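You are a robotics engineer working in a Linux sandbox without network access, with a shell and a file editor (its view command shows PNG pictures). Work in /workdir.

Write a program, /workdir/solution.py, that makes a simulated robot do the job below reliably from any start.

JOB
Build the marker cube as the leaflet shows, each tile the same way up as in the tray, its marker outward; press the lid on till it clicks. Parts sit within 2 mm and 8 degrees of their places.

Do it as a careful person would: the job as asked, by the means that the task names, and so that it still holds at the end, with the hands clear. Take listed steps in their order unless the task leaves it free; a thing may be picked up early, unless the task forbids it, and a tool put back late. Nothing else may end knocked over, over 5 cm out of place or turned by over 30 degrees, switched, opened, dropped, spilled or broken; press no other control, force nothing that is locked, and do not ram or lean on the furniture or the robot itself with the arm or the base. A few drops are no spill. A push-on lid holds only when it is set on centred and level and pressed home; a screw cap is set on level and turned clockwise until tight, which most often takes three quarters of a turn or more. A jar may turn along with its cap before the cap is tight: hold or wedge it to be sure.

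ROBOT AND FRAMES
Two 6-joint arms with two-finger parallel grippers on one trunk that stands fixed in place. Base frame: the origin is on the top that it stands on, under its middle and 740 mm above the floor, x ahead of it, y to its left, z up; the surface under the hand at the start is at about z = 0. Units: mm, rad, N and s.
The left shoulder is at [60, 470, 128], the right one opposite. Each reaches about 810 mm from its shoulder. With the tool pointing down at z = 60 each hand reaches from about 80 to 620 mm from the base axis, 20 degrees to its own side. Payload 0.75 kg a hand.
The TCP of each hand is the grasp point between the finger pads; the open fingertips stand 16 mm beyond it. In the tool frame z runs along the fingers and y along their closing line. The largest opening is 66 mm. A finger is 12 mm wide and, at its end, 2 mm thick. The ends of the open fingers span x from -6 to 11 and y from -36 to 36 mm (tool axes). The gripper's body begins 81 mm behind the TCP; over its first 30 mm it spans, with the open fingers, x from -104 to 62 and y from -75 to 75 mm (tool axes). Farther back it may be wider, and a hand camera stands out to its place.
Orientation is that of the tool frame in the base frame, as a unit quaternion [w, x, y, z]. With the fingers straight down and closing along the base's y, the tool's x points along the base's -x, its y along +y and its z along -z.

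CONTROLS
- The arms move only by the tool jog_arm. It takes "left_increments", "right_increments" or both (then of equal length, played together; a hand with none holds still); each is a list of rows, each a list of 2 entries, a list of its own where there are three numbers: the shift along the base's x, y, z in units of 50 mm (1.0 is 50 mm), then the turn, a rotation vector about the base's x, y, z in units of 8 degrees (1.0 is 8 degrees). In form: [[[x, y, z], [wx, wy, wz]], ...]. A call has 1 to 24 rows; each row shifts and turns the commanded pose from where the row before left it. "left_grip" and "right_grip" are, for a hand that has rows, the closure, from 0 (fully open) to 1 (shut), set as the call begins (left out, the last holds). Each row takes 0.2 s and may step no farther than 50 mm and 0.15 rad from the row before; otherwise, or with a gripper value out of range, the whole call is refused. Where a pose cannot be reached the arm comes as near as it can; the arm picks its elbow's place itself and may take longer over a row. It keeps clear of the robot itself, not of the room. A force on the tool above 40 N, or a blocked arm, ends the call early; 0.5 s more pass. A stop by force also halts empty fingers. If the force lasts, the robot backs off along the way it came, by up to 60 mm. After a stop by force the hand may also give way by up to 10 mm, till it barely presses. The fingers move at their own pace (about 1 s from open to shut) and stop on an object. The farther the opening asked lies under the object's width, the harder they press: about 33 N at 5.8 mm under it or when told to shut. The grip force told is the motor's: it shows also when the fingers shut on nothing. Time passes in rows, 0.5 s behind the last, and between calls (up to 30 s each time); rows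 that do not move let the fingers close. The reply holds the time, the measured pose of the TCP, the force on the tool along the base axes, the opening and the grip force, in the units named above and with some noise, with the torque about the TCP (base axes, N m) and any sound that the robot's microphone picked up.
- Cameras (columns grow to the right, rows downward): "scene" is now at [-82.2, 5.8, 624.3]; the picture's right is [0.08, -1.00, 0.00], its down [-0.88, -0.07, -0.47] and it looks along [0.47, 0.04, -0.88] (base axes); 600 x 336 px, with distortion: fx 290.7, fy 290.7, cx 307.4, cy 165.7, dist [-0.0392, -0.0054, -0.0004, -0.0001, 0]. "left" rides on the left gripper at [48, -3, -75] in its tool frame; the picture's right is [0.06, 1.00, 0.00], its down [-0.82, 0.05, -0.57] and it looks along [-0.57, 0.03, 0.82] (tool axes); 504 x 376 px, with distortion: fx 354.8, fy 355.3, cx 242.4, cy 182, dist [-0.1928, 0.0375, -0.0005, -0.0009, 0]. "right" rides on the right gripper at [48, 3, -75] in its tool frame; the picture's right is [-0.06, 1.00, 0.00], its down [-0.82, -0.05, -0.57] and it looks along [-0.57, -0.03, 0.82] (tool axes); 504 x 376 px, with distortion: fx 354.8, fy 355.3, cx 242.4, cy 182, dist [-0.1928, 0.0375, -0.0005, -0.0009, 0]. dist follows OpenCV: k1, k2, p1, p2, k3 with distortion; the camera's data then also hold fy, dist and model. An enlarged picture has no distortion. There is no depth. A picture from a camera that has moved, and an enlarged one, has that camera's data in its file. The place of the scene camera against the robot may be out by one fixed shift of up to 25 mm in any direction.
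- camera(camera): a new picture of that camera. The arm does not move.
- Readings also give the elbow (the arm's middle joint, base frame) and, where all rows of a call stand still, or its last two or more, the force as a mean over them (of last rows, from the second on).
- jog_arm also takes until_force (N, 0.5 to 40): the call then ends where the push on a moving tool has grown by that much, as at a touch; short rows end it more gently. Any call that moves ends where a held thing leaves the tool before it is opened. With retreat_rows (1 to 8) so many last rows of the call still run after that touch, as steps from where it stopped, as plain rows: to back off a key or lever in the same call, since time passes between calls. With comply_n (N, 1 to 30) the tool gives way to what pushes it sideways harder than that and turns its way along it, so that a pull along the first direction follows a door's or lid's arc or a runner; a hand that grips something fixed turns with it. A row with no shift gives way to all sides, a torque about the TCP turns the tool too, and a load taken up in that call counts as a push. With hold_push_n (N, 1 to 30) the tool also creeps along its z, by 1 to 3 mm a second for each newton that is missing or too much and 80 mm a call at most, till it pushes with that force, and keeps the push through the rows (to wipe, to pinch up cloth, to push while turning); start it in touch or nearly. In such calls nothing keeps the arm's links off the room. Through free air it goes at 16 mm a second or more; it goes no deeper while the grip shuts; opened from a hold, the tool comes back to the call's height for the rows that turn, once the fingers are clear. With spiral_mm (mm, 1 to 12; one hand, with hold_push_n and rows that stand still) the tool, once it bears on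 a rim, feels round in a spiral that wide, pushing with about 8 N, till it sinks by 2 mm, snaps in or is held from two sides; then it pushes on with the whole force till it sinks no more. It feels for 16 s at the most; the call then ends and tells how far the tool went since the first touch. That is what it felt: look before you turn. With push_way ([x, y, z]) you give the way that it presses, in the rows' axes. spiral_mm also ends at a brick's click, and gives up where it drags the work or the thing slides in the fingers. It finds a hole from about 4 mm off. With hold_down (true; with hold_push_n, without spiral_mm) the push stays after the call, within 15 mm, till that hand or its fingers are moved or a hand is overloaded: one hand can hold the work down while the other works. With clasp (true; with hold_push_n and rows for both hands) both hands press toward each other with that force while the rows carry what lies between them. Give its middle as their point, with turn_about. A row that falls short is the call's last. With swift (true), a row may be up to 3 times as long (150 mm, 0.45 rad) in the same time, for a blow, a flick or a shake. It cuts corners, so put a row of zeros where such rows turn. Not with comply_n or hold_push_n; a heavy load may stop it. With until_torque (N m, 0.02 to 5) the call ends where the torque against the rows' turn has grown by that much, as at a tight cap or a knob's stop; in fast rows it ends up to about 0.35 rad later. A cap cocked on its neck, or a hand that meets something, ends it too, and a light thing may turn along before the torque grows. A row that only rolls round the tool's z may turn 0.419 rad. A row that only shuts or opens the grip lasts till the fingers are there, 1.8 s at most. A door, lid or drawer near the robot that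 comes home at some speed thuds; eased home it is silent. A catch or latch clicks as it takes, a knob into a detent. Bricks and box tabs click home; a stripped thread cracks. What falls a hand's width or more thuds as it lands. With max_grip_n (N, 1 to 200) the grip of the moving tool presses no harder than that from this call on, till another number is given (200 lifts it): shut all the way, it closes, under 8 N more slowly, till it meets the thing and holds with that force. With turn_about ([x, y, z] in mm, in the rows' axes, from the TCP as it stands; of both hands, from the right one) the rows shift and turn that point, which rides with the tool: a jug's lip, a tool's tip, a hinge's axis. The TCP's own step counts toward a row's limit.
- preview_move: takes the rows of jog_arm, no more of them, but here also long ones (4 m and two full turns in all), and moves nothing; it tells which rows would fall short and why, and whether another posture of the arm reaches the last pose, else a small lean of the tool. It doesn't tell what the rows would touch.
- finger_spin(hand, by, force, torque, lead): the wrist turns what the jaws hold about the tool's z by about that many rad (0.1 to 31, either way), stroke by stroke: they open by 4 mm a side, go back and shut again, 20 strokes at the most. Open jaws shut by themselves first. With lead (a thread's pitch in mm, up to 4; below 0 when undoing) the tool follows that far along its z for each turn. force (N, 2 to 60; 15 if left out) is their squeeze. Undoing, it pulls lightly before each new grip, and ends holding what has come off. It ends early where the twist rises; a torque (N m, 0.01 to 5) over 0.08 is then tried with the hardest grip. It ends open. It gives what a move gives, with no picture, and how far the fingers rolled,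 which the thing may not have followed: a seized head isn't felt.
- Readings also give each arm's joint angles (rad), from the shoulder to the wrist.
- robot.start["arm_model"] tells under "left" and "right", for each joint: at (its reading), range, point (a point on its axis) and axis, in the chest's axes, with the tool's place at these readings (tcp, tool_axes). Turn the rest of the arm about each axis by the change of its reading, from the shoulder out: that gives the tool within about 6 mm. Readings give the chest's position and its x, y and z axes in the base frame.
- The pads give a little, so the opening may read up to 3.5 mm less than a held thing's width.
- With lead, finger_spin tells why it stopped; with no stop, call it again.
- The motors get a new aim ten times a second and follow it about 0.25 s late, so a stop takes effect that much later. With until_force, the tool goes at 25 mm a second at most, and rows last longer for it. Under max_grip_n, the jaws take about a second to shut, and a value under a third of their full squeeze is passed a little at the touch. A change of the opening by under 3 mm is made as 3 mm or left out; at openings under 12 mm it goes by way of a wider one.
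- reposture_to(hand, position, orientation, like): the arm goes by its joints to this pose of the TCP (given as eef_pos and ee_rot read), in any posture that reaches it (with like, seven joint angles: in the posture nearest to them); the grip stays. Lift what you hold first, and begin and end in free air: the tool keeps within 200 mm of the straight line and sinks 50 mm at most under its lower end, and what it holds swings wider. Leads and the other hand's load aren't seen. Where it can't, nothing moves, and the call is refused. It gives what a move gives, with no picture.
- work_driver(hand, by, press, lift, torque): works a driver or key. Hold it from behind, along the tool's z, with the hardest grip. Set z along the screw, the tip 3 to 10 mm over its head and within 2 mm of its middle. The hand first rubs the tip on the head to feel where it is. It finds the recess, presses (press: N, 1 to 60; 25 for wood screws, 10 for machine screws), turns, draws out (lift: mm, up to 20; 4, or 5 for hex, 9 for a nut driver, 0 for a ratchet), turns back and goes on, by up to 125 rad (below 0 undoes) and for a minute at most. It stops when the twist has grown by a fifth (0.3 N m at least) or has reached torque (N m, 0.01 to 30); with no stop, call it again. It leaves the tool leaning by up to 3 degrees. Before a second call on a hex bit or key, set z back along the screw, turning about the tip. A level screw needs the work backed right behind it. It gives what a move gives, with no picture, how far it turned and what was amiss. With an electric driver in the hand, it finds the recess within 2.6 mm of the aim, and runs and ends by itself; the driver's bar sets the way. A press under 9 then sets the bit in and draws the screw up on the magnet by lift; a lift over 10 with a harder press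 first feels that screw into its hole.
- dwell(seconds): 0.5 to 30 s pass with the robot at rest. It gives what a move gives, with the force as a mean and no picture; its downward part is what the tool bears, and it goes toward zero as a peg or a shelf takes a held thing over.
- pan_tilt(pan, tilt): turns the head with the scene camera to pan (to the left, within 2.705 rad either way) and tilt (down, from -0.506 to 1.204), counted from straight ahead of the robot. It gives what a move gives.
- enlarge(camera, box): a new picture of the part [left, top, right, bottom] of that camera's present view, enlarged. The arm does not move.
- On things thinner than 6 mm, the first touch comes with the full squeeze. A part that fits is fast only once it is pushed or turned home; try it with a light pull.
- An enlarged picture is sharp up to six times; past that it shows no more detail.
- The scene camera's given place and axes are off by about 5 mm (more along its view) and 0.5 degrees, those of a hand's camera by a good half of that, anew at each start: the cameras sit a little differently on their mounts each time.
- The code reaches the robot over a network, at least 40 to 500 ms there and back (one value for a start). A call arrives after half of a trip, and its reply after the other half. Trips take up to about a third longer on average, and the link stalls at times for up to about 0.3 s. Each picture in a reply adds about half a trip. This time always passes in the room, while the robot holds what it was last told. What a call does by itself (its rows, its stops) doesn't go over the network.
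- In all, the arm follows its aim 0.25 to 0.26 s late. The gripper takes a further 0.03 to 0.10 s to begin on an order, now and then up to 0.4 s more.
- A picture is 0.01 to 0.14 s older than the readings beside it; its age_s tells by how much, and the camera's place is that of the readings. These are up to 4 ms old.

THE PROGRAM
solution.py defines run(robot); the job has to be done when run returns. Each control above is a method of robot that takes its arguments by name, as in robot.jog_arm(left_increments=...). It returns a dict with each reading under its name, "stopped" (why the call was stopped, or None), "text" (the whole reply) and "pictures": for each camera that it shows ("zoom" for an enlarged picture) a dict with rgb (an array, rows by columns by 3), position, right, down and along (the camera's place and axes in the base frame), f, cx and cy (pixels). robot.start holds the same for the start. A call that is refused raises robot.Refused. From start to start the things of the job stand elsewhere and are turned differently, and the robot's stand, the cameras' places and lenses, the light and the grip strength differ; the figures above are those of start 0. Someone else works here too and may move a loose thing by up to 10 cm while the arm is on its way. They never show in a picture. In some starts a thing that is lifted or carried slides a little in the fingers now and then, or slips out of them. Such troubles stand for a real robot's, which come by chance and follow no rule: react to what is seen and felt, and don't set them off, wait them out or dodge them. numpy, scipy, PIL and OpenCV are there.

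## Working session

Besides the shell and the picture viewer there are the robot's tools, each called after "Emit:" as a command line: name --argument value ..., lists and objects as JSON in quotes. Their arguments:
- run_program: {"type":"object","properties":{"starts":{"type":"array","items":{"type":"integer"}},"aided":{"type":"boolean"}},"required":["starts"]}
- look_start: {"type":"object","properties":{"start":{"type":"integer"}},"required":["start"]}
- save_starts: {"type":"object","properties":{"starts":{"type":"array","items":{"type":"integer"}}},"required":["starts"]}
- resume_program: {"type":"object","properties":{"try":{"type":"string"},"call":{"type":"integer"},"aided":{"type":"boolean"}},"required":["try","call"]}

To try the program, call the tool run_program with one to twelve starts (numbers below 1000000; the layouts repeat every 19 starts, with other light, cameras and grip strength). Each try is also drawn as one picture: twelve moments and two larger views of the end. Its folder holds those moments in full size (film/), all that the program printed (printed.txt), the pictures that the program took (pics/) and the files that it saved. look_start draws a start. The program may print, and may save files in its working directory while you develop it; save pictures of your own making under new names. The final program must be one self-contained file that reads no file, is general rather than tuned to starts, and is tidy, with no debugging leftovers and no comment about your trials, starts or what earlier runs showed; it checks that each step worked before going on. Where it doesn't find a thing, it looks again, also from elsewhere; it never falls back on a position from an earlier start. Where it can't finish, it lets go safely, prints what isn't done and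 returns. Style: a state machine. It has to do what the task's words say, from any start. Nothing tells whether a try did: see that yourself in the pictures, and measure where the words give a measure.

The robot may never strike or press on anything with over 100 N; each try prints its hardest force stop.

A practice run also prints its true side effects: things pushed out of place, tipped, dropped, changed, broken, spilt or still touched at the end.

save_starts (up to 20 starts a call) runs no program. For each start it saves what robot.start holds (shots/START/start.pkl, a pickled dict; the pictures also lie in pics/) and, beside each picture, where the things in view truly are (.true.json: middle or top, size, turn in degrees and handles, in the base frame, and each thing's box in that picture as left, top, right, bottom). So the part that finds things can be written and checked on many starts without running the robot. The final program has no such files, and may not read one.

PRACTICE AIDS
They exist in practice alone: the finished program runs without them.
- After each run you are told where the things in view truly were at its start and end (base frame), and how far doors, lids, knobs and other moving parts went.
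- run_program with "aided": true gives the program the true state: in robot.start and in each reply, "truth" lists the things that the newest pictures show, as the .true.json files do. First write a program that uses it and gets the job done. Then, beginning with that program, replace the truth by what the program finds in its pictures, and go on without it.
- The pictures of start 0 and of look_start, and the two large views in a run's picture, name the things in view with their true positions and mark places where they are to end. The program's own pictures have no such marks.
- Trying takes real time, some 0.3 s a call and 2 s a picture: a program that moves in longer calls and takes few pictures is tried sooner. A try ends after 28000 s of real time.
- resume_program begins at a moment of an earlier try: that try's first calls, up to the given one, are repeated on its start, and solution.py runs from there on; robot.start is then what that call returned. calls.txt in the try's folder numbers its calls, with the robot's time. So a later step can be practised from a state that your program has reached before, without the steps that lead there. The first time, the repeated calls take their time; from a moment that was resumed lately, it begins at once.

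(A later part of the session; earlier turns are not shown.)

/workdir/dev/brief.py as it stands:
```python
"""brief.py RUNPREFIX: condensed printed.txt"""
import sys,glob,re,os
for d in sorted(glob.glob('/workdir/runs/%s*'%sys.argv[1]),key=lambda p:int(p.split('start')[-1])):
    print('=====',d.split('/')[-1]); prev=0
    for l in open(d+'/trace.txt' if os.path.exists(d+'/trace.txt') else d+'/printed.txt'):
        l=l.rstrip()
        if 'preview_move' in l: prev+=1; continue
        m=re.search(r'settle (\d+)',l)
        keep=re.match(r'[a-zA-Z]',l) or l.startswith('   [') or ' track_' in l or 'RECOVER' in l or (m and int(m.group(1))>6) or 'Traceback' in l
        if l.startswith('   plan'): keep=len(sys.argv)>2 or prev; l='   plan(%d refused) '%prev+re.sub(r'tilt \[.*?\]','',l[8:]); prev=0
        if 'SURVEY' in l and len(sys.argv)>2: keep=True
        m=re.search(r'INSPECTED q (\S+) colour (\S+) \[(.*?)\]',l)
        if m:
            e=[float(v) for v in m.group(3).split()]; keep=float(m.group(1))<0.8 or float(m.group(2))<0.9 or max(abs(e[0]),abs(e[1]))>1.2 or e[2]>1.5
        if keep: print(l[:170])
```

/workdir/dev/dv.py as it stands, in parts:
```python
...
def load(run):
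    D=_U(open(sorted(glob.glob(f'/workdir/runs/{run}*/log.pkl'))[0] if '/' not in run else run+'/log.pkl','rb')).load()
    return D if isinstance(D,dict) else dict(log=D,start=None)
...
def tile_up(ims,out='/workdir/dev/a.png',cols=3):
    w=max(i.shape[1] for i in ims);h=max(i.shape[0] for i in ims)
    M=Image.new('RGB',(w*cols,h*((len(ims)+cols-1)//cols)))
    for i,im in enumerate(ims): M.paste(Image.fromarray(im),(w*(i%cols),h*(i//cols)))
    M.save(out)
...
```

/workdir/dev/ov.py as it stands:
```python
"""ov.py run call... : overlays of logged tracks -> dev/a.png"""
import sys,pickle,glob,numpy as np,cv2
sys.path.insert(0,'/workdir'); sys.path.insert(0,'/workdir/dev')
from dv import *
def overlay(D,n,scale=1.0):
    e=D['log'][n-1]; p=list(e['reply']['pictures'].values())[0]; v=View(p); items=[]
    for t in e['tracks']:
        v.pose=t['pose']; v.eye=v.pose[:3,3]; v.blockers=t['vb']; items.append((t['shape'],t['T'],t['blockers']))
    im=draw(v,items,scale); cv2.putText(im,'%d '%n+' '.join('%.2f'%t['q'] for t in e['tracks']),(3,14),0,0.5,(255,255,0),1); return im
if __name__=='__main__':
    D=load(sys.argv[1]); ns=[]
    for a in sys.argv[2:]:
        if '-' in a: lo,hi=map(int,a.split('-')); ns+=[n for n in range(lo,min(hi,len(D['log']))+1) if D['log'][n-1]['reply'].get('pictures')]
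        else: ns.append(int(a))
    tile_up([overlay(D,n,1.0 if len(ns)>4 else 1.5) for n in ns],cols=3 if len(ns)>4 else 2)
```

Emit:
run_program --starts '[25,26,27,28,29,30,31,32,33,34,35,36]'

```text
start 25: the program ran to its end; ended at 312 s after 244 calls; force stops 0; side effects: none; picture: runs/021_start25/film.png
truly, at the start (base frame, mm): cube frame middle [182.0, -6.0, 25.0], turned -86.0 degrees; brass ballast middle [110.0, 25.0, 7.0], turned 11.0 degrees; rubber damper middle [93.0, 232.0, 9.0], turned -90.0 degrees; motion sensor middle [185.0, 232.0, 9.0], turned -90.0 degrees; red marker tile middle [188.0, -151.0, 26.0], turned -87.0 degrees; green marker tile middle [102.0, -239.0, 26.0], turned -87.0 degrees; yellow marker tile middle [192.0, -235.0, 26.0], turned -87.0 degrees; orange marker tile middle [98.0, -155.0, 26.0], turned -87.0 degrees; cube lid middle [164.0, 152.0, 11.0], turned -56.0 degrees; marker cube leaflet middle [399.0, 50.0, 133.0], turned -97.0 degrees; marker tile tray middle [145.0, -195.0, 7.0], turned -87.0 degrees; cube core tray middle [145.0, 190.0, 6.0], turned -90.0 degrees
truly, at the end (base frame, mm): cube frame middle [182.0, -8.0, 25.0], turned -85.0 degrees; brass ballast middle [182.0, -8.0, 13.0], turned 17.0 degrees; rubber damper middle [182.0, -9.0, 25.0], turned -82.0 degrees; red marker tile middle [158.0, -10.0, 28.0], turned -85.0 degrees; cube lid middle [182.0, -8.0, 50.0], turned -85.0 degrees; marker tile tray middle [145.0, -194.0, 7.0], turned -88.0 degrees; cube core tray middle [145.0, 190.0, 6.0], turned -90.0 degrees; marker cube leaflet middle [399.0, 50.0, 133.0], turned -97.0 degrees
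the cube is built

start 26: the program ran to its end; ended at 369 s after 246 calls; force stops 0; side effects: none; picture: runs/021_start26/film.png
truly, at the start (base frame, mm): cube frame middle [170.0, -27.0, 25.0], turned -113.0 degrees; brass ballast middle [67.0, 157.0, 11.0], turned 95.0 degrees; rubber damper middle [93.0, 232.0, 9.0], turned -90.0 degrees; motion sensor middle [185.0, 232.0, 9.0], turned -90.0 degrees; red marker tile middle [195.0, -153.0, 26.0], turned -88.0 degrees; green marker tile middle [108.0, -240.0, 26.0], turned -88.0 degrees; yellow marker tile middle [198.0, -237.0, 26.0], turned -88.0 degrees; orange marker tile middle [105.0, -156.0, 26.0], turned -88.0 degrees; cube lid middle [185.0, 152.0, 11.0], turned -90.0 degrees; marker cube leaflet middle [416.0, 40.0, 133.0], turned -100.0 degrees; marker tile tray middle [151.0, -197.0, 7.0], turned -88.0 degrees; cube core tray middle [145.0, 190.0, 6.0], turned -90.0 degrees
truly, at the end (base frame, mm): cube frame middle [168.0, -29.0, 25.0], turned -113.0 degrees; brass ballast middle [168.0, -29.0, 13.0], turned 66.0 degrees; rubber damper middle [168.0, -29.0, 25.0], turned -106.0 degrees; red marker tile middle [147.0, -20.0, 28.0], turned -113.0 degrees; green marker tile middle [159.0, -51.0, 28.0], turned -23.0 degrees; cube lid middle [168.0, -29.0, 50.0], turned -113.0 degrees; marker tile tray middle [151.0, -196.0, 7.0], turned -88.0 degrees; cube core tray middle [145.0, 190.0, 6.0], turned -90.0 degrees; marker cube leaflet middle [416.0, 40.0, 133.0], turned -100.0 degrees
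the cube is built

start 27: the program ran to its end; ended at 357 s after 248 calls; force stops 0; side effects: none; picture: runs/021_start27/film.png
truly, at the start (base frame, mm): cube frame middle [200.0, 42.0, 25.0], turned -76.0 degrees; brass ballast middle [98.0, 50.0, 7.0], turned -73.0 degrees; rubber damper middle [93.0, 232.0, 9.0], turned -90.0 degrees; motion sensor middle [185.0, 232.0, 9.0], turned -90.0 degrees; red marker tile middle [190.0, -148.0, 26.0], turned -90.0 degrees; green marker tile middle [100.0, -232.0, 26.0], turned -90.0 degrees; yellow marker tile middle [190.0, -232.0, 26.0], turned -90.0 degrees; orange marker tile middle [100.0, -148.0, 26.0], turned -90.0 degrees; cube lid middle [95.0, 153.0, 11.0], turned -18.0 degrees; marker cube leaflet middle [443.0, 88.0, 133.0], turned -90.0 degrees; cube core tray middle [145.0, 190.0, 6.0], turned -90.0 degrees; marker tile tray middle [145.0, -190.0, 7.0], turned -90.0 degrees
truly, at the end (base frame, mm): cube frame middle [198.0, 43.0, 25.0], turned -77.0 degrees; brass ballast middle [198.0, 43.0, 13.0], turned -62.0 degrees; rubber damper middle [198.0, 43.0, 25.0], turned -90.0 degrees; red marker tile middle [175.0, 37.0, 28.0], turned -77.0 degrees; orange marker tile middle [193.0, 66.0, 28.0], turned -167.0 degrees; cube lid middle [198.0, 43.0, 50.0], turned -78.0 degrees; marker tile tray middle [145.0, -190.0, 7.0], turned -90.0 degrees; cube core tray middle [145.0, 190.0, 6.0], turned -90.0 degrees; marker cube leaflet middle [443.0, 88.0, 133.0], turned -90.0 degrees
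the cube is built

start 28: the program ran to its end; ended at 369 s after 288 calls; force stops 0; side effects: none; picture: runs/021_start28/film.png
truly, at the start (base frame, mm): cube frame middle [145.0, 28.0, 25.0], turned -117.0 degrees; brass ballast middle [133.0, 190.0, 11.0], turned 99.0 degrees; rubber damper middle [93.0, 282.0, 9.0], turned -90.0 degrees; motion sensor middle [185.0, 282.0, 9.0], turned -90.0 degrees; red marker tile middle [190.0, -98.0, 26.0], turned -90.0 degrees; green marker tile middle [100.0, -182.0, 26.0], turned -90.0 degrees; yellow marker tile middle [190.0, -182.0, 26.0], turned -90.0 degrees; orange marker tile middle [100.0, -98.0, 26.0], turned -90.0 degrees; cube lid middle [205.0, 194.0, 11.0], turned -19.0 degrees; marker cube leaflet middle [454.0, 64.0, 133.0], turned -70.0 degrees; cube core tray middle [145.0, 240.0, 6.0], turned -90.0 degrees; marker tile tray middle [145.0, -140.0, 7.0], turned -90.0 degrees
truly, at the end (base frame, mm): cube frame middle [145.0, 26.0, 25.0], turned -118.0 degrees; brass ballast middle [145.0, 26.0, 13.0], turned 66.0 degrees; rubber damper middle [145.0, 26.0, 25.0], turned -35.0 degrees; red marker tile middle [124.0, 37.0, 28.0], turned -118.0 degrees; green marker tile middle [134.0, 5.0, 28.0], turned -28.0 degrees; orange marker tile middle [156.0, 47.0, 28.0], turned 152.0 degrees; cube lid middle [145.0, 26.0, 50.0], turned -118.0 degrees; cube core tray middle [145.0, 240.0, 6.0], turned -90.0 degrees; marker tile tray middle [145.0, -142.0, 7.0], turned -90.0 degrees; marker cube leaflet middle [454.0, 64.0, 133.0], turned -70.0 degrees
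sight_frame: the frame is not where it was
carry: the frame is not where it was
the cube is built

start 29: the program ran to its end; ended at 709 s after 491 calls; force stops 0; side effects: none; picture: runs/021_start29/film.png
truly, at the start (base frame, mm): cube frame middle [192.0, -30.0, 25.0], turned -120.0 degrees; brass ballast middle [87.0, 52.0, 7.0], turned 18.0 degrees; rubber damper middle [98.0, 239.0, 9.0], turned -92.0 degrees; motion sensor middle [190.0, 235.0, 9.0], turned -92.0 degrees; red marker tile middle [208.0, -152.0, 26.0], turned -89.0 degrees; green marker tile middle [119.0, -237.0, 26.0], turned -89.0 degrees; yellow marker tile middle [209.0, -236.0, 26.0], turned -89.0 degrees; orange marker tile middle [118.0, -153.0, 26.0], turned -89.0 degrees; cube lid middle [156.0, 150.0, 11.0], turned 140.0 degrees; marker cube leaflet middle [427.0, 6.0, 133.0], turned -92.0 degrees; marker tile tray middle [164.0, -195.0, 7.0], turned -89.0 degrees; cube core tray middle [149.0, 195.0, 6.0], turned -92.0 degrees
truly, at the end (base frame, mm): cube frame middle [194.0, -31.0, 25.0], turned -119.0 degrees; brass ballast middle [194.0, -30.0, 13.0], turned -26.0 degrees; rubber damper middle [193.0, -30.0, 25.0], turned -123.0 degrees; motion sensor middle [193.0, -30.0, 34.0], turned -131.0 degrees; red marker tile middle [173.0, -19.0, 28.0], turned -119.0 degrees; green marker tile middle [182.0, -51.0, 28.0], turned -29.0 degrees; yellow marker tile middle [214.0, -42.0, 28.0], turned 61.0 degrees; orange marker tile middle [205.0, -10.0, 28.0], turned 151.0 degrees; cube lid middle [156.0, 150.0, 11.0], turned 140.0 degrees; marker tile tray middle [164.0, -194.0, 7.0], turned -89.0 degrees; cube core tray middle [149.0, 195.0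, 6.0], turned -92.0 degrees; marker cube leaflet middle [427.0, 6.0, 133.0], turned -92.0 degrees
inspect: the orange tile sits askew
grasp: the fingers do not get down to the orange tile
grasp: the fingers do not get down to the orange tile
grasp: the fingers do not get down to the orange tile
grasp: the fingers do not get down to the orange tile
grasp: the fingers do not get down to the orange tile
grasp: the fingers do not get down to the orange tile
grasp: the fingers do not get down to the orange tile
not fitted: orange tile, lid

start 30: the program ran to its end; ended at 413 s after 262 calls; force stops 0; side effects: none; picture: runs/021_start30/film.png
truly, at the start (base frame, mm): cube frame middle [211.0, 3.0, 25.0], turned -75.0 degrees; brass ballast middle [90.0, -22.0, 7.0], turned 57.0 degrees; rubber damper middle [95.0, 238.0, 9.0], turned -92.0 degrees; motion sensor middle [187.0, 234.0, 9.0], turned -92.0 degrees; red marker tile middle [205.0, -141.0, 26.0], turned -89.0 degrees; green marker tile middle [116.0, -226.0, 26.0], turned -89.0 degrees; yellow marker tile middle [206.0, -225.0, 26.0], turned -89.0 degrees; orange marker tile middle [115.0, -142.0, 26.0], turned -89.0 degrees; cube lid middle [118.0, 135.0, 11.0], turned 88.0 degrees; marker cube leaflet middle [463.0, 28.0, 133.0], turned -93.0 degrees; marker tile tray middle [160.0, -184.0, 7.0], turned -89.0 degrees; cube core tray middle [145.0, 194.0, 6.0], turned -92.0 degrees
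truly, at the end (base frame, mm): cube frame middle [210.0, 4.0, 25.0], turned -75.0 degrees; brass ballast middle [209.0, 4.0, 13.0], turned 66.0 degrees; rubber damper middle [210.0, 4.0, 25.0], turned -72.0 degrees; red marker tile middle [186.0, -2.0, 28.0], turned -75.0 degrees; yellow marker tile middle [233.0, 10.0, 28.0], turned 105.0 degrees; cube lid middle [210.0, 4.0, 50.0], turned -75.0 degrees; cube core tray middle [145.0, 194.0, 6.0], turned -92.0 degrees; marker tile tray middle [160.0, -185.0, 7.0], turned -89.0 degrees; marker cube leaflet middle [463.0, 28.0, 133.0], turned -93.0 degrees
approach: the motion sensor is not where it was
the cube is built

start 31: the program ran to its end; ended at 459 s after 276 calls; force stops 0; side effects: none; picture: runs/021_start31/film.png
truly, at the start (base frame, mm): cube frame middle [185.0, -18.0, 25.0], turned -95.0 degrees; brass ballast middle [116.0, 26.0, 7.0], turned -99.0 degrees; rubber damper middle [96.0, 234.0, 9.0], turned -92.0 degrees; motion sensor middle [188.0, 231.0, 9.0], turned -92.0 degrees; red marker tile middle [190.0, -148.0, 26.0], turned -90.0 degrees; green marker tile middle [100.0, -232.0, 26.0], turned -90.0 degrees; yellow marker tile middle [190.0, -232.0, 26.0], turned -90.0 degrees; orange marker tile middle [100.0, -148.0, 26.0], turned -90.0 degrees; cube lid middle [185.0, 151.0, 11.0], turned -92.0 degrees; marker cube leaflet middle [451.0, 59.0, 133.0], turned -87.0 degrees; cube core tray middle [147.0, 190.0, 6.0], turned -92.0 degrees; marker tile tray middle [145.0, -190.0, 7.0], turned -90.0 degrees
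truly, at the end (base frame, mm): cube frame middle [184.0, -17.0, 25.0], turned -97.0 degrees; red marker tile middle [160.0, -14.0, 28.0], turned -97.0 degrees; cube lid middle [184.0, -17.0, 50.0], turned -97.0 degrees; marker tile tray middle [145.0, -191.0, 7.0], turned -90.0 degrees; cube core tray middle [147.0, 190.0, 6.0], turned -92.0 degrees; marker cube leaflet middle [451.0, 59.0, 133.0], turned -87.0 degrees
the cube is built

start 32: the program ran to its end; ended at 404 s after 244 calls; force stops 0; side effects: none; picture: runs/021_start32/film.png
truly, at the start (base frame, mm): cube frame middle [200.0, 39.0, 25.0], turned -90.0 degrees; brass ballast middle [87.0, 44.0, 7.0], turned 4.0 degrees; rubber damper middle [101.0, 232.0, 9.0], turned -91.0 degrees; motion sensor middle [193.0, 230.0, 9.0], turned -91.0 degrees; red marker tile middle [191.0, -141.0, 26.0], turned -89.0 degrees; green marker tile middle [103.0, -226.0, 26.0], turned -89.0 degrees; yellow marker tile middle [193.0, -225.0, 26.0], turned -89.0 degrees; orange marker tile middle [101.0, -142.0, 26.0], turned -89.0 degrees; cube lid middle [191.0, 150.0, 11.0], turned -91.0 degrees; marker cube leaflet middle [395.0, -31.0, 133.0], turned -89.0 degrees; cube core tray middle [152.0, 189.0, 6.0], turned -91.0 degrees; marker tile tray middle [147.0, -183.0, 7.0], turned -89.0 degrees
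truly, at the end (base frame, mm): cube frame middle [198.0, 39.0, 25.0], turned -90.0 degrees; brass ballast middle [198.0, 39.0, 13.0], turned 2.0 degrees; rubber damper middle [198.0, 39.0, 25.0], turned -88.0 degrees; motion sensor middle [198.0, 39.0, 34.0], turned -88.0 degrees; red marker tile middle [174.0, 39.0, 28.0], turned -90.0 degrees; orange marker tile middle [198.0, 63.0, 28.0], turned -180.0 degrees; cube lid middle [198.0, 39.0, 50.0], turned -90.0 degrees; cube core tray middle [152.0, 189.0, 6.0], turned -91.0 degrees; marker tile tray middle [147.0, -184.0, 7.0], turned -89.0 degrees; marker cube leaflet middle [395.0, -31.0, 133.0], turned -89.0 degrees
the cube is built

start 33: the program ran to its end; ended at 318 s after 243 calls; force stops 0; side effects: none; picture: runs/021_start33/film.png
truly, at the start (base frame, mm): cube frame middle [101.0, 8.0, 25.0], turned -78.0 degrees; brass ballast middle [65.0, 156.0, 11.0], turned 67.0 degrees; rubber damper middle [61.0, 226.0, 9.0], turned -89.0 degrees; motion sensor middle [153.0, 227.0, 9.0], turned -89.0 degrees; red marker tile middle [150.0, -150.0, 26.0], turned -88.0 degrees; green marker tile middle [63.0, -237.0, 26.0], turned -88.0 degrees; yellow marker tile middle [153.0, -234.0, 26.0], turned -88.0 degrees; orange marker tile middle [60.0, -153.0, 26.0], turned -88.0 degrees; cube lid middle [155.0, 147.0, 11.0], turned -89.0 degrees; marker cube leaflet middle [418.0, -47.0, 133.0], turned -87.0 degrees; cube core tray middle [114.0, 185.0, 6.0], turned -89.0 degrees; marker tile tray middle [106.0, -193.0, 7.0], turned -88.0 degrees
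truly, at the end (base frame, mm): cube frame middle [102.0, 7.0, 25.0], turned -76.0 degrees; brass ballast middle [102.0, 7.0, 13.0], turned 81.0 degrees; rubber damper middle [102.0, 7.0, 25.0], turned -72.0 degrees; red marker tile middle [79.0, 1.0, 28.0], turned -76.0 degrees; orange marker tile middle [96.0, 30.0, 28.0], turned -166.0 degrees; cube lid middle [102.0, 7.0, 50.0], turned -76.0 degrees; cube core tray middle [114.0, 185.0, 6.0], turned -89.0 degrees; marker tile tray middle [106.0, -196.0, 7.0], turned -88.0 degrees; marker cube leaflet middle [418.0, -47.0, 133.0], turned -87.0 degrees
the cube is built

start 34: the program ran to its end; ended at 310 s after 244 calls; force stops 0; side effects: none; picture: runs/021_start34/film.png
truly, at the start (base frame, mm): cube frame middle [213.0, -20.0, 25.0], turned -78.0 degrees; brass ballast middle [65.0, 139.0, 11.0], turned -64.0 degrees; rubber damper middle [93.0, 232.0, 9.0], turned -90.0 degrees; motion sensor middle [185.0, 232.0, 9.0], turned -90.0 degrees; red marker tile middle [197.0, -145.0, 26.0], turned -90.0 degrees; green marker tile middle [108.0, -230.0, 26.0], turned -90.0 degrees; yellow marker tile middle [198.0, -229.0, 26.0], turned -90.0 degrees; orange marker tile middle [107.0, -146.0, 26.0], turned -90.0 degrees; cube lid middle [162.0, 142.0, 11.0], turned 99.0 degrees; marker cube leaflet middle [403.0, 5.0, 133.0], turned -88.0 degrees; cube core tray middle [145.0, 190.0, 6.0], turned -90.0 degrees; marker tile tray middle [152.0, -187.0, 7.0], turned -90.0 degrees
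truly, at the end (base frame, mm): cube frame middle [212.0, -21.0, 25.0], turned -77.0 degrees; brass ballast middle [212.0, -21.0, 13.0], turned -51.0 degrees; rubber damper middle [212.0, -21.0, 25.0], turned -90.0 degrees; red marker tile middle [189.0, -27.0, 28.0], turned -77.0 degrees; green marker tile middle [217.0, -44.0, 28.0], turned 13.0 degrees; cube lid middle [212.0, -21.0, 50.0], turned -77.0 degrees; marker tile tray middle [152.0, -188.0, 7.0], turned -89.0 degrees; cube core tray middle [145.0, 190.0, 6.0], turned -90.0 degrees; marker cube leaflet middle [403.0, 5.0, 133.0], turned -88.0 degrees
the cube is built

start 35: the program ran to its end; ended at 327 s after 253 calls; force stops 0; side effects: none; picture: runs/021_start35/film.png
truly, at the start (base frame, mm): cube frame middle [204.0, -13.0, 25.0], turned -72.0 degrees; brass ballast middle [110.0, 22.0, 7.0], turned 60.0 degrees; rubber damper middle [93.0, 232.0, 9.0], turned -90.0 degrees; motion sensor middle [185.0, 232.0, 9.0], turned -90.0 degrees; red marker tile middle [190.0, -148.0, 26.0], turned -90.0 degrees; green marker tile middle [100.0, -232.0, 26.0], turned -90.0 degrees; yellow marker tile middle [190.0, -232.0, 26.0], turned -90.0 degrees; orange marker tile middle [100.0, -148.0, 26.0], turned -90.0 degrees; cube lid middle [206.0, 160.0, 11.0], turned -77.0 degrees; marker cube leaflet middle [442.0, 5.0, 133.0], turned -108.0 degrees; marker tile tray middle [145.0, -190.0, 7.0], turned -90.0 degrees; cube core tray middle [145.0, 190.0, 6.0], turned -90.0 degrees
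truly, at the end (base frame, mm): cube frame middle [203.0, -13.0, 25.0], turned -74.0 degrees; brass ballast middle [202.0, -13.0, 13.0], turned 81.0 degrees; red marker tile middle [180.0, -19.0, 28.0], turned -74.0 degrees; cube lid middle [203.0, -13.0, 50.0], turned -74.0 degrees; marker tile tray middle [144.0, -192.0, 7.0], turned -90.0 degrees; cube core tray middle [145.0, 190.0, 6.0], turned -90.0 degrees; marker cube leaflet middle [442.0, 5.0, 133.0], turned -108.0 degrees
the cube is built

start 36: the program ran to its end; ended at 296 s after 239 calls; force stops 0; side effects: none; picture: runs/021_start36/film.png
truly, at the start (base frame, mm): cube frame middle [171.0, 26.0, 25.0], turned -75.0 degrees; brass ballast middle [68.0, 168.0, 11.0], turned 71.0 degrees; rubber damper middle [93.0, 232.0, 9.0], turned -90.0 degrees; motion sensor middle [185.0, 232.0, 9.0], turned -90.0 degrees; red marker tile middle [190.0, -148.0, 26.0], turned -90.0 degrees; green marker tile middle [100.0, -232.0, 26.0], turned -90.0 degrees; yellow marker tile middle [190.0, -232.0, 26.0], turned -90.0 degrees; orange marker tile middle [100.0, -148.0, 26.0], turned -90.0 degrees; cube lid middle [196.0, 134.0, 11.0], turned -94.0 degrees; marker cube leaflet middle [416.0, -2.0, 133.0], turned -104.0 degrees; marker tile tray middle [145.0, -190.0, 7.0], turned -90.0 degrees; cube core tray middle [145.0, 190.0, 6.0], turned -90.0 degrees
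truly, at the end (base frame, mm): cube frame middle [171.0, 24.0, 25.0], turned -76.0 degrees; brass ballast middle [171.0, 25.0, 13.0], turned 89.0 degrees; red marker tile middle [147.0, 18.0, 28.0], turned -76.0 degrees; orange marker tile middle [165.0, 48.0, 28.0], turned -166.0 degrees; cube lid middle [171.0, 24.0, 50.0], turned -76.0 degrees; marker tile tray middle [145.0, -191.0, 7.0], turned -90.0 degrees; cube core tray middle [145.0, 190.0, 6.0], turned -90.0 degrees; marker cube leaflet middle [416.0, -2.0, 133.0], turned -104.0 degrees
the cube is built
```

```bash
cd /workdir; python dev/brief.py 021 | grep -v "heard: snap\|cube is built" | cut -c1-150 | head -90; grep -B14 -A12 -m1 "askew" runs/021_start29/trace.txt | cut -c1-170
```

```text
===== 021_start25
      85 INSPECTED q 0.89 colour 0.75 [-0.01 -0.02  0.03] yaw -0.0 tilt [ 0.2 -1.2]
   settle 9 left [0.21 0.35 4.45]
   settle 7 left [-0.21  0.21  2.8 ]
===== 021_start26
   settle 9 left [-0.22  0.45  4.71]
      244 INSPECTED q 0.71 colour 1.00 [ 0.18 -0.06 -2.21] yaw -0.3 tilt [1.9 0.6]
===== 021_start27
   settle 10 left [-0.14  0.54  3.69]
   settle 9 left [-0.09  0.52  3.21]
===== 021_start28
sight_frame: the frame is not where it was
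11 RECOVER brass ballast t=15
carry: the frame is not where it was
31 RECOVER brass ballast t=41
   settle 10 left [0.17 0.78 4.07]
      245 track_frame Cube q 0.67 [150.4   24.92  -2.34] yaw -116.1 tilt [ 0.2 -0.4]
   settle 8 left [-0.06 -1.03  5.5 ]
      273 track_frame Cube q 0.70 [126.14  18.17  -4.03] yaw -123.0 tilt [0.5 0.2]
===== 021_start29
      201 track_frame Cube q 0.70 [198.5  -29.24  -2.11] yaw -112.5 tilt [-0.9  0.4]
      204 track_frame Cube q 0.69 [198.78 -28.15  -1.47] yaw -112.2 tilt [ 2.  -0.4]
      204 INSPECTED q 0.50 colour 1.00 [ 0.   -0.   -0.09] yaw -0.0 tilt [-0. -0.]
      204 INSPECTED q 0.51 colour 1.00 [ 0.19 -0.06  0.04] yaw 0.2 tilt [-0.2 -0.5]
      204 INSPECTED q 0.08 colour 0.00 [-0.04  0.01  5.39] yaw 0.0 tilt [0.  0.1]
      204 INSPECTED q 0.04 colour 0.00 [ 0.07 -0.03  8.98] yaw -0.2 tilt [-0.1 -0.2]
      204 INSPECTED q 0.03 colour 0.00 [ 0.01  0.01 11.99] yaw -0.1 tilt [ 0. -0.]
      204 INSPECTED q 0.03 colour 0.00 [-0.02  0.02 15.  ] yaw 0.1 tilt [0.1 0.1]
      204 INSPECTED q 0.03 colour 0.00 [-0.01  0.01 18.  ] yaw 0.0 tilt [0. 0.]
      204 INSPECTED q 0.03 colour 0.00 [-0.01  0.01 21.  ] yaw -0.1 tilt [0. 0.]
      204 INSPECTED q 0.01 colour 0.00 [-0.01  0.01 24.  ] yaw -0.1 tilt [0. 0.]
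      204 INSPECTED q 0.01 colour 0.00 [-0.05  0.02 27.  ] yaw -0.2 tilt [0.  0.1]
      204 INSPECTED q 0.02 colour 0.00 [-0.08  0.02 30.  ] yaw -0.2 tilt [0.  0.2]
      204 INSPECTED q 0.01 colour 0.00 [-0.09  0.02 33.01] yaw -0.2 tilt [0.1 0.2]
      204 INSPECTED q 0.24 colour 0.00 [-0.32 -0.32 40.82] yaw -0.2 tilt [-1.  1.]
      204 INSPECTED q 0.24 colour 0.00 [-0.35 -0.22 41.09] yaw -0.2 tilt [-0.6  0.9]
      204 INSPECTED q 0.24 colour 0.00 [-0.16 -0.04 41.61] yaw 0.0 tilt [-0.1  0.4]
inspect: the orange tile sits askew
204 RECOVER orange tile t=302
grasp: the fingers do not get down to the orange tile
243 RECOVER orange tile t=359
grasp: the fingers do not get down to the orange tile
284 RECOVER orange tile t=417
grasp: the fingers do not get down to the orange tile
325 RECOVER orange tile t=474
grasp: the fingers do not get down to the orange tile
366 RECOVER orange tile t=531
grasp: the fingers do not get down to the orange tile
407 RECOVER orange tile t=589
grasp: the fingers do not get down to the orange tile
448 RECOVER orange tile t=646
grasp: the fingers do not get down to the orange tile
not fitted: orange tile, lid
===== 021_start30
approach: the motion sensor is not where it was
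72 RECOVER motion sensor t=110
   settle 9 left [ 0.35 -0.39  3.93]
===== 021_start31
      87 INSPECTED q 0.95 colour 0.88 [0.   0.1  0.05] yaw -0.0 tilt [ 0.  -1.3]
   settle 11 left [0.21 1.12 4.04]
   settle 10 left [0.17 0.58 3.34]
===== 021_start32
   settle 10 left [ 0.11 -0.31  3.39]
===== 021_start33
   settle 7 left [-0.09  1.02  3.4 ]
===== 021_start34
   settle 9 left [0.03 0.2  3.34]
      208 track_frame Cube q 0.67 [198.88  -9.69  -1.29] yaw -76.5 tilt [ 0.8 -0.4]
===== 021_start35
   settle 12 left [ 0.17 -0.19  2.33]
      182 track_frame Cube q 0.68 [196.56 -11.87  -1.99] yaw -74.5 tilt [0.4 0.2]
      215 track_frame Cube q 0.65 [196.53 -13.12  -2.79] yaw -74.1 tilt [-0.3 -0.1]
      218 track_frame Cube q 0.65 [196.59 -13.17  -2.94] yaw -73.8 tilt [-0.3 -0.1]
===== 021_start36
      88 INSPECTED q 0.92 colour 0.88 [-0.03  0.06  0.17] yaw 0.0 tilt [-0.1 -1. ]
   settle 7 left [0.5  1.   4.95]
      228 track_frame Cube q 0.68 [160.33  19.    -4.16] yaw -75.7 tilt [0.2 0. ]
      228 INSPECTED q 1.00 colour 1.00 [-0.17  0.15  2.28] yaw -0.5 tilt [-0.3 -0.3]
      204 INSPECTED q 0.03 colour 0.00 [-0.01  0.01 18.  ] yaw 0.0 tilt [0. 0.]
      204 INSPECTED q 0.03 colour 0.00 [-0.01  0.01 21.  ] yaw -0.1 tilt [0. 0.]
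      204 INSPECTED q 0.01 colour 0.00 [-0.01  0.01 24.  ] yaw -0.1 tilt [0. 0.]
      204 INSPECTED q 0.01 colour 0.00 [-0.05  0.02 27.  ] yaw -0.2 tilt [0.  0.1]
      204 INSPECTED q 0.02 colour 0.00 [-0.08  0.02 30.  ] yaw -0.2 tilt [0.  0.2]
      204 INSPECTED q 0.01 colour 0.00 [-0.09  0.02 33.01] yaw -0.2 tilt [0.1 0.2]
      204 INSPECTED q 0.24 colour 0.00 [-0.32 -0.32 40.82] yaw -0.2 tilt [-1.  1.]
      204 INSPECTED q 0.24 colour 0.00 [-0.35 -0.22 41.09] yaw -0.2 tilt [-0.6  0.9]
      204 INSPECTED q 0.24 colour 0.00 [-0.16 -0.04 41.61] yaw 0.0 tilt [-0.1  0.4]
      204 <genexpr> Plate q 0.61 [205.35  -3.97  41.95] yaw 158.9 tilt [19.6 -4.7]
      204 <genexpr> Plate q 0.58 [205.72  -2.86  38.79] yaw 158.3 tilt [18.8 -6.1]
      204 <genexpr> Plate q 0.55 [204.87  -2.73  39.36] yaw 158.0 tilt [18.7 -6.6]
      204 <genexpr> Plate q 0.59 [205.54  -2.58  38.27] yaw 158.3 tilt [18.8 -6. ]
      204 <genexpr> Plate q 0.73 [208.59 -11.39  18.19] yaw 158.1 tilt [3.  0.2]
inspect: the orange tile sits askew
204 RECOVER orange tile t=302
206 SURVEY orange tile t=307
      209 best_frame [0.66] [189.75 -29.18  10.95] yaw 61.2 tilt [-0.2  0.5]
      222 recognise [] None
      231 recognise [0.45, 0.25, 0.57, 0.36, 0.65] None
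      235 recognise [0.63, 0.37, 0.64, 0.37, 0.43] [191.52   1.9   -2.07] yaw 156.8 tilt [-0.5 -0.9]
   plan left source [189.85  -1.17   4.  ] yaw 156.8 tilt [-0.5 -0.9] tool yaw -113 tip [ 0.  0. 27.] place yaw -119
238 APPROACH orange tile t=350
      240 recognise [0.72] [198.84  -6.27   3.24] yaw 145.5 tilt [0.7 0. ]
      242 approach Plate q 0.71 [201.15  -5.72   2.99] yaw 145.4 tilt [-0.   0.1]
242 GRASP orange tile t=357
   settle 0 left [-0.93 -1.93 16.84]
```

```bash
cd /workdir; sed -n '/SURVEY orange/,/INSPECT orange/p' runs/021_start29/trace.txt | head -24 | cut -c1-170; cd dev; python - <<'E'
from dv import *
from ov import overlay
D=load('../runs/021_start29')
for n in (204,): D['log'][n-1]['tracks']=D['log'][n-1]['tracks'][:2]
ns=[n for n in range(190,205) if D['log'][n-1]['reply'].get('pictures')][-3:]
ims=[overlay(D,n,1.5) for n in ns]
ims.append(cv2.resize(D['log'][203]['reply']['pictures']['zoom']['rgb'],None,fx=1.5,fy=1.5))
tile_up(ims,cols=2)
E
```

```text
175 SURVEY orange tile t=254
      178 best_frame [0.68] [189.76 -29.43   9.84] yaw -119.2 tilt [-0.1  0.8]
      179 recognise [0.88, 0.77, 1.0, 0.77, 0.8] [ 117.88 -156.47   15.76] yaw -89.3 tilt [0.  0.1]
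   plan right source [ 122.19 -159.65    4.  ] yaw -89.3 tilt [0.  0.1] tool yaw -179 tip [ 0.  0. 27.] place yaw 61
180 APPROACH orange tile t=261
      183 recognise [1.0] [ 122.8  -155.77    2.59] yaw -82.7 tilt [ 0.7 -0. ]
      185 approach Plate q 1.00 [ 123.11 -154.47    3.14] yaw -82.4 tilt [ 0.6 -0.8]
185 GRASP orange tile t=274
   settle 1 left [ 0.46 -0.38 -0.35]
189 CARRY orange tile t=280
      191 best_frame [0.84] [198.66 -29.42  -1.4 ] yaw -112.9 tilt [ 0.1 -0.6]
191 ENGAGE orange tile t=286
   193 in frame [-0.72  1.66 47.75] yaw 0.1 tilt [-0.2 -0.1] z 53.75 F [1.8, 1.7, 5.2] tip [ 0.12  0.59 26.04]
   settle 4 left [0.32 0.59 4.26]
   199 in frame [-0.38  0.8  38.66] yaw -0.4 tilt [0.4 1.3] z 44.66 F [-4.5, -10.2, 0.0] tip [-0.37  0.41 25.68]
199 RELEASE orange tile t=296
      201 track_frame Cube q 0.70 [198.5  -29.24  -2.11] yaw -112.5 tilt [-0.9  0.4]
   201 in frame [ 0.26  0.34 20.39] yaw 0.2 tilt [-0.4 -0.5] z 26.39 F [0.1, 1.5, 5.5] tip [ 0.03  1.27 27.39]
202 INSPECT orange tile t=301
206 SURVEY orange tile t=307
      209 best_frame [0.66] [189.75 -29.18  10.95] yaw 61.2 tilt [-0.2  0.5]
      222 recognise [] None
      231 recognise [0.45, 0.25, 0.57, 0.36, 0.65] None
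      235 recognise [0.63, 0.37, 0.64, 0.37, 0.43] [191.52   1.9   -2.07] yaw 156.8 tilt [-0.5 -0.9]
```

View /workdir/dev/a.png

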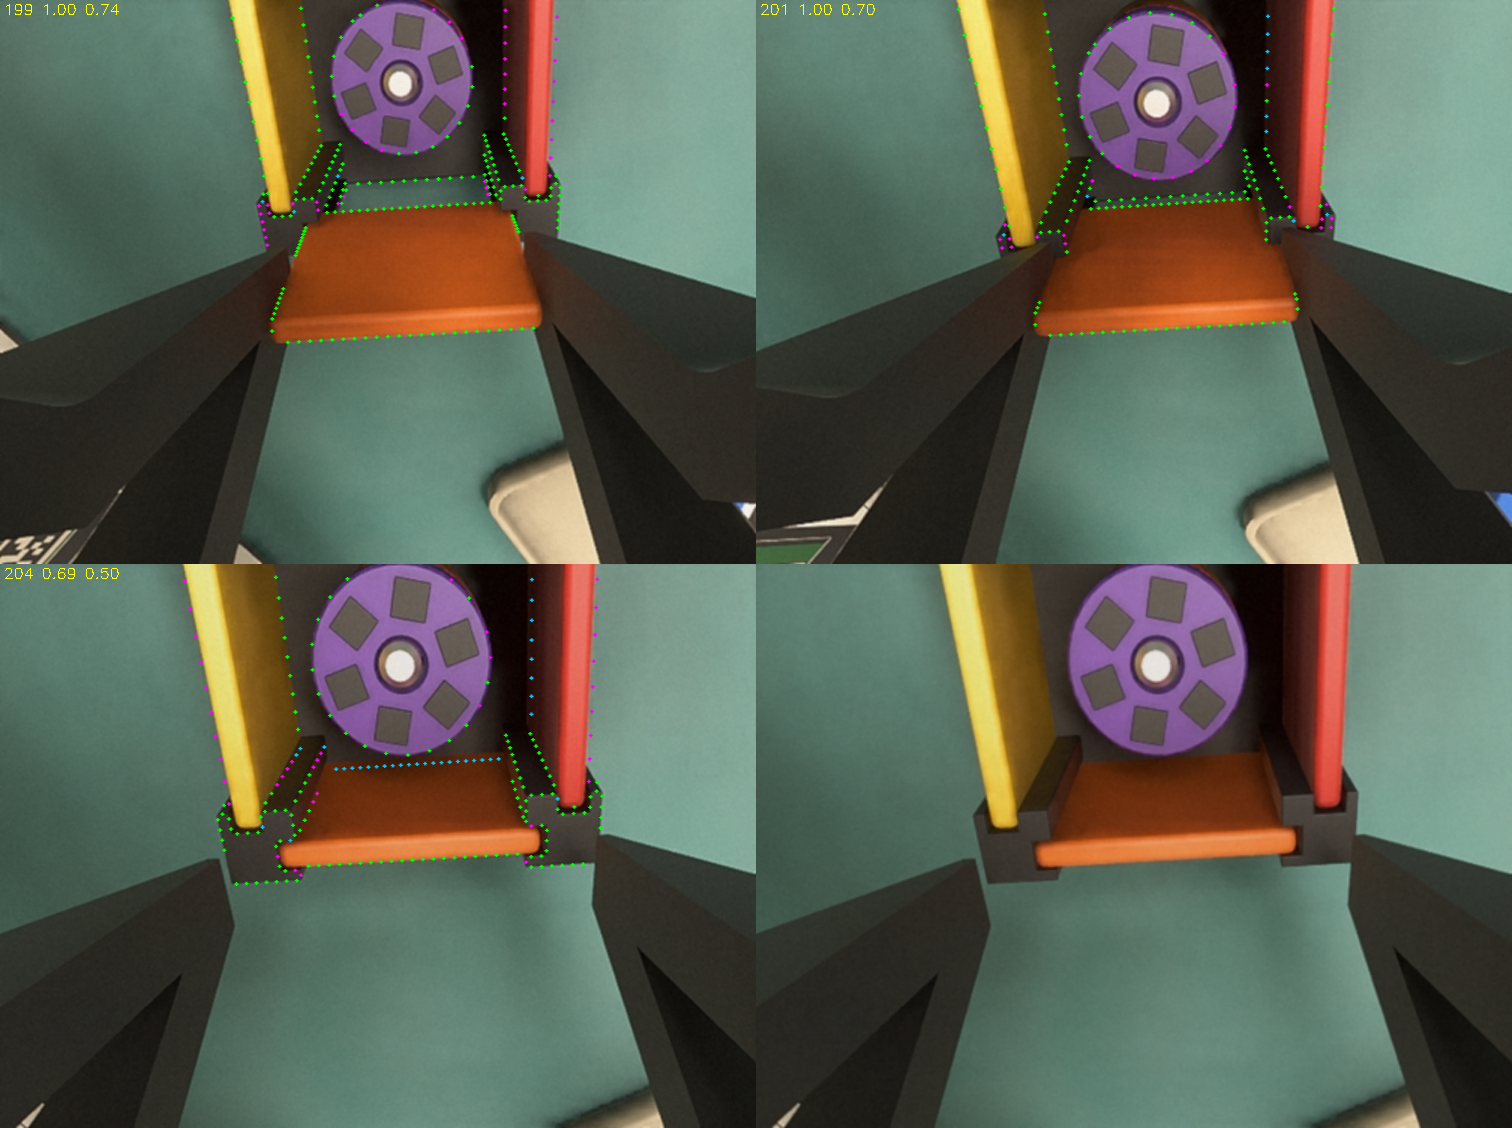

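```bash
cd /workdir; head -34 runs/021_start28/trace.txt | cut -c1-150; grep -B7 -A8 "not where" runs/021_start30/trace.txt | cut -c1-150; cd dev; python - <<'E'
from dv import *
from ov import overlay
D=load('../runs/021_start28'); E=load('../runs/021_start30')
ims=[overlay(D,n,1.0) for n in range(5,36) if D['log'][n-1]['tracks'] and any(type(t['shape']).__name__=='Cube' for t in D['log'][n-1]['tracks'])]
ims+=[overlay(E,n,1.0) for n in range(66,80) if E['log'][n-1]['reply'].get('pictures') and E['log'][n-1]['args']['camera']!='scene'][:2]
tile_up(ims,cols=3)
E
```

```text
0 PREPARE brass ballast t=0
4 SURVEY brass ballast t=9
      7 best_frame [0.68] [153.75  28.79  29.39] yaw 63.4 tilt [-0.1 -0.3]
      8 recognise [0.85] [146.   195.13  19.51] yaw -13.1 tilt [-1.1  1.8]
   plan left source [153.13 200.93   2.  ] yaw -13.1 tilt [-1.1  1.8] tool yaw 2 tip [0.  0.  2.5] place yaw -27
9 SIGHT_FRAME brass ballast t=10
sight_frame: the frame is not where it was
11 RECOVER brass ballast t=15
13 SURVEY brass ballast t=18
      16 best_frame [0.67] [153.73  28.8   29.47] yaw 63.5 tilt [-0.1 -0.4]
      17 recognise [0.85] [146.22 195.27  19.27] yaw -14.6 tilt [-0.6  0.9]
   plan left source [153.25 200.99   2.  ] yaw -14.6 tilt [-0.6  0.9] tool yaw 0 tip [0.  0.  2.5] place yaw -27
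18 SIGHT_FRAME brass ballast t=21
      20 best_frame [0.82] [165.04  37.06  -8.99] yaw -122.1 tilt [ 3.2 -6.9]
21 APPROACH brass ballast t=26
      23 recognise [0.88] [123.49 179.04  -0.29] yaw -14.6 tilt [-0.7 -1.3]
      25 approach Ring q 0.94 [123.33 180.92   0.8 ] yaw -14.6 tilt [ 0.2 -0.9]
25 GRASP brass ballast t=31
   settle 1 left [ 0.72 -0.25  0.32]
29 CARRY brass ballast t=37
carry: the frame is not where it was
31 RECOVER brass ballast t=41
32 SURVEY brass ballast t=42
      35 best_frame [0.7] [153.66  28.77  29.61] yaw 63.5 tilt [-0.1 -0.3]
   plan left source [123.33 180.92   0.8 ] yaw -14.6 tilt [ 0.2 -0.9] tool yaw 0 tip [-0.01  0.04  3.35] place yaw -27
36 CARRY brass ballast t=47
      38 best_frame [0.88] [127.5   18.54  -4.77] yaw -122.3 tilt [0.1 0.4]
38 ENGAGE brass ballast t=52
   40 in frame [-1.07  0.57 38.55] yaw -0.2 tilt [-0.3  0.4] z 44.55 F [-0.2, -0.5, 4.3] tip [ 0.01 -0.04  3.33]
   settle 1 left [ 0.31 -1.31  4.59]
   43 in frame [-0.14  0.18 30.32] yaw -0.2 tilt [0.3 1. ] z 36.32 F [-0.9, 6.5, 0.7] tip [ 0.   -0.05  3.33]
43 RELEASE brass ballast t=56
   45 in frame [-0.06  0.19 20.16] yaw 0.1 tilt [0.2 0.4] z 26.16 F [0.7, -4.9, 5.4] tip [-0.01 -0.01  3.37]
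46 INSPECT brass ballast t=60
65 SURVEY motion sensor t=100
      68 best_frame [0.69] [211.06   4.64  24.11] yaw 15.7 tilt [0.6 0.1]
      69 recognise [0.89] [193.47 242.15  17.94] yaw 11.4 tilt [ 2.5 -2.7]
   plan left source [201.18 248.65   2.01] yaw 11.4 tilt [ 2.5 -2.7] tool yaw -4 tip [0.  0.  2.5] place yaw 16
70 APPROACH motion sensor t=105
      72 recognise [] None
      72 recognise [] None
approach: the motion sensor is not where it was
72 RECOVER motion sensor t=110
74 SURVEY motion sensor t=114
      77 best_frame [0.71] [211.02   4.63  24.22] yaw 15.7 tilt [0.6 0. ]
      78 recognise [0.92] [201.67 168.88  18.43] yaw -7.1 tilt [ 2.5 -2.2]
   plan left source [209.86 173.56   2.01] yaw -7.1 tilt [ 2.5 -2.2] tool yaw -7 tip [0.  0.  2.5] place yaw 16
79 SIGHT_FRAME motion sensor t=118
      81 best_frame [0.79] [212.8    2.76   0.06] yaw -74.2 tilt [-0.1 -0.1]
82 APPROACH motion sensor t=124
```

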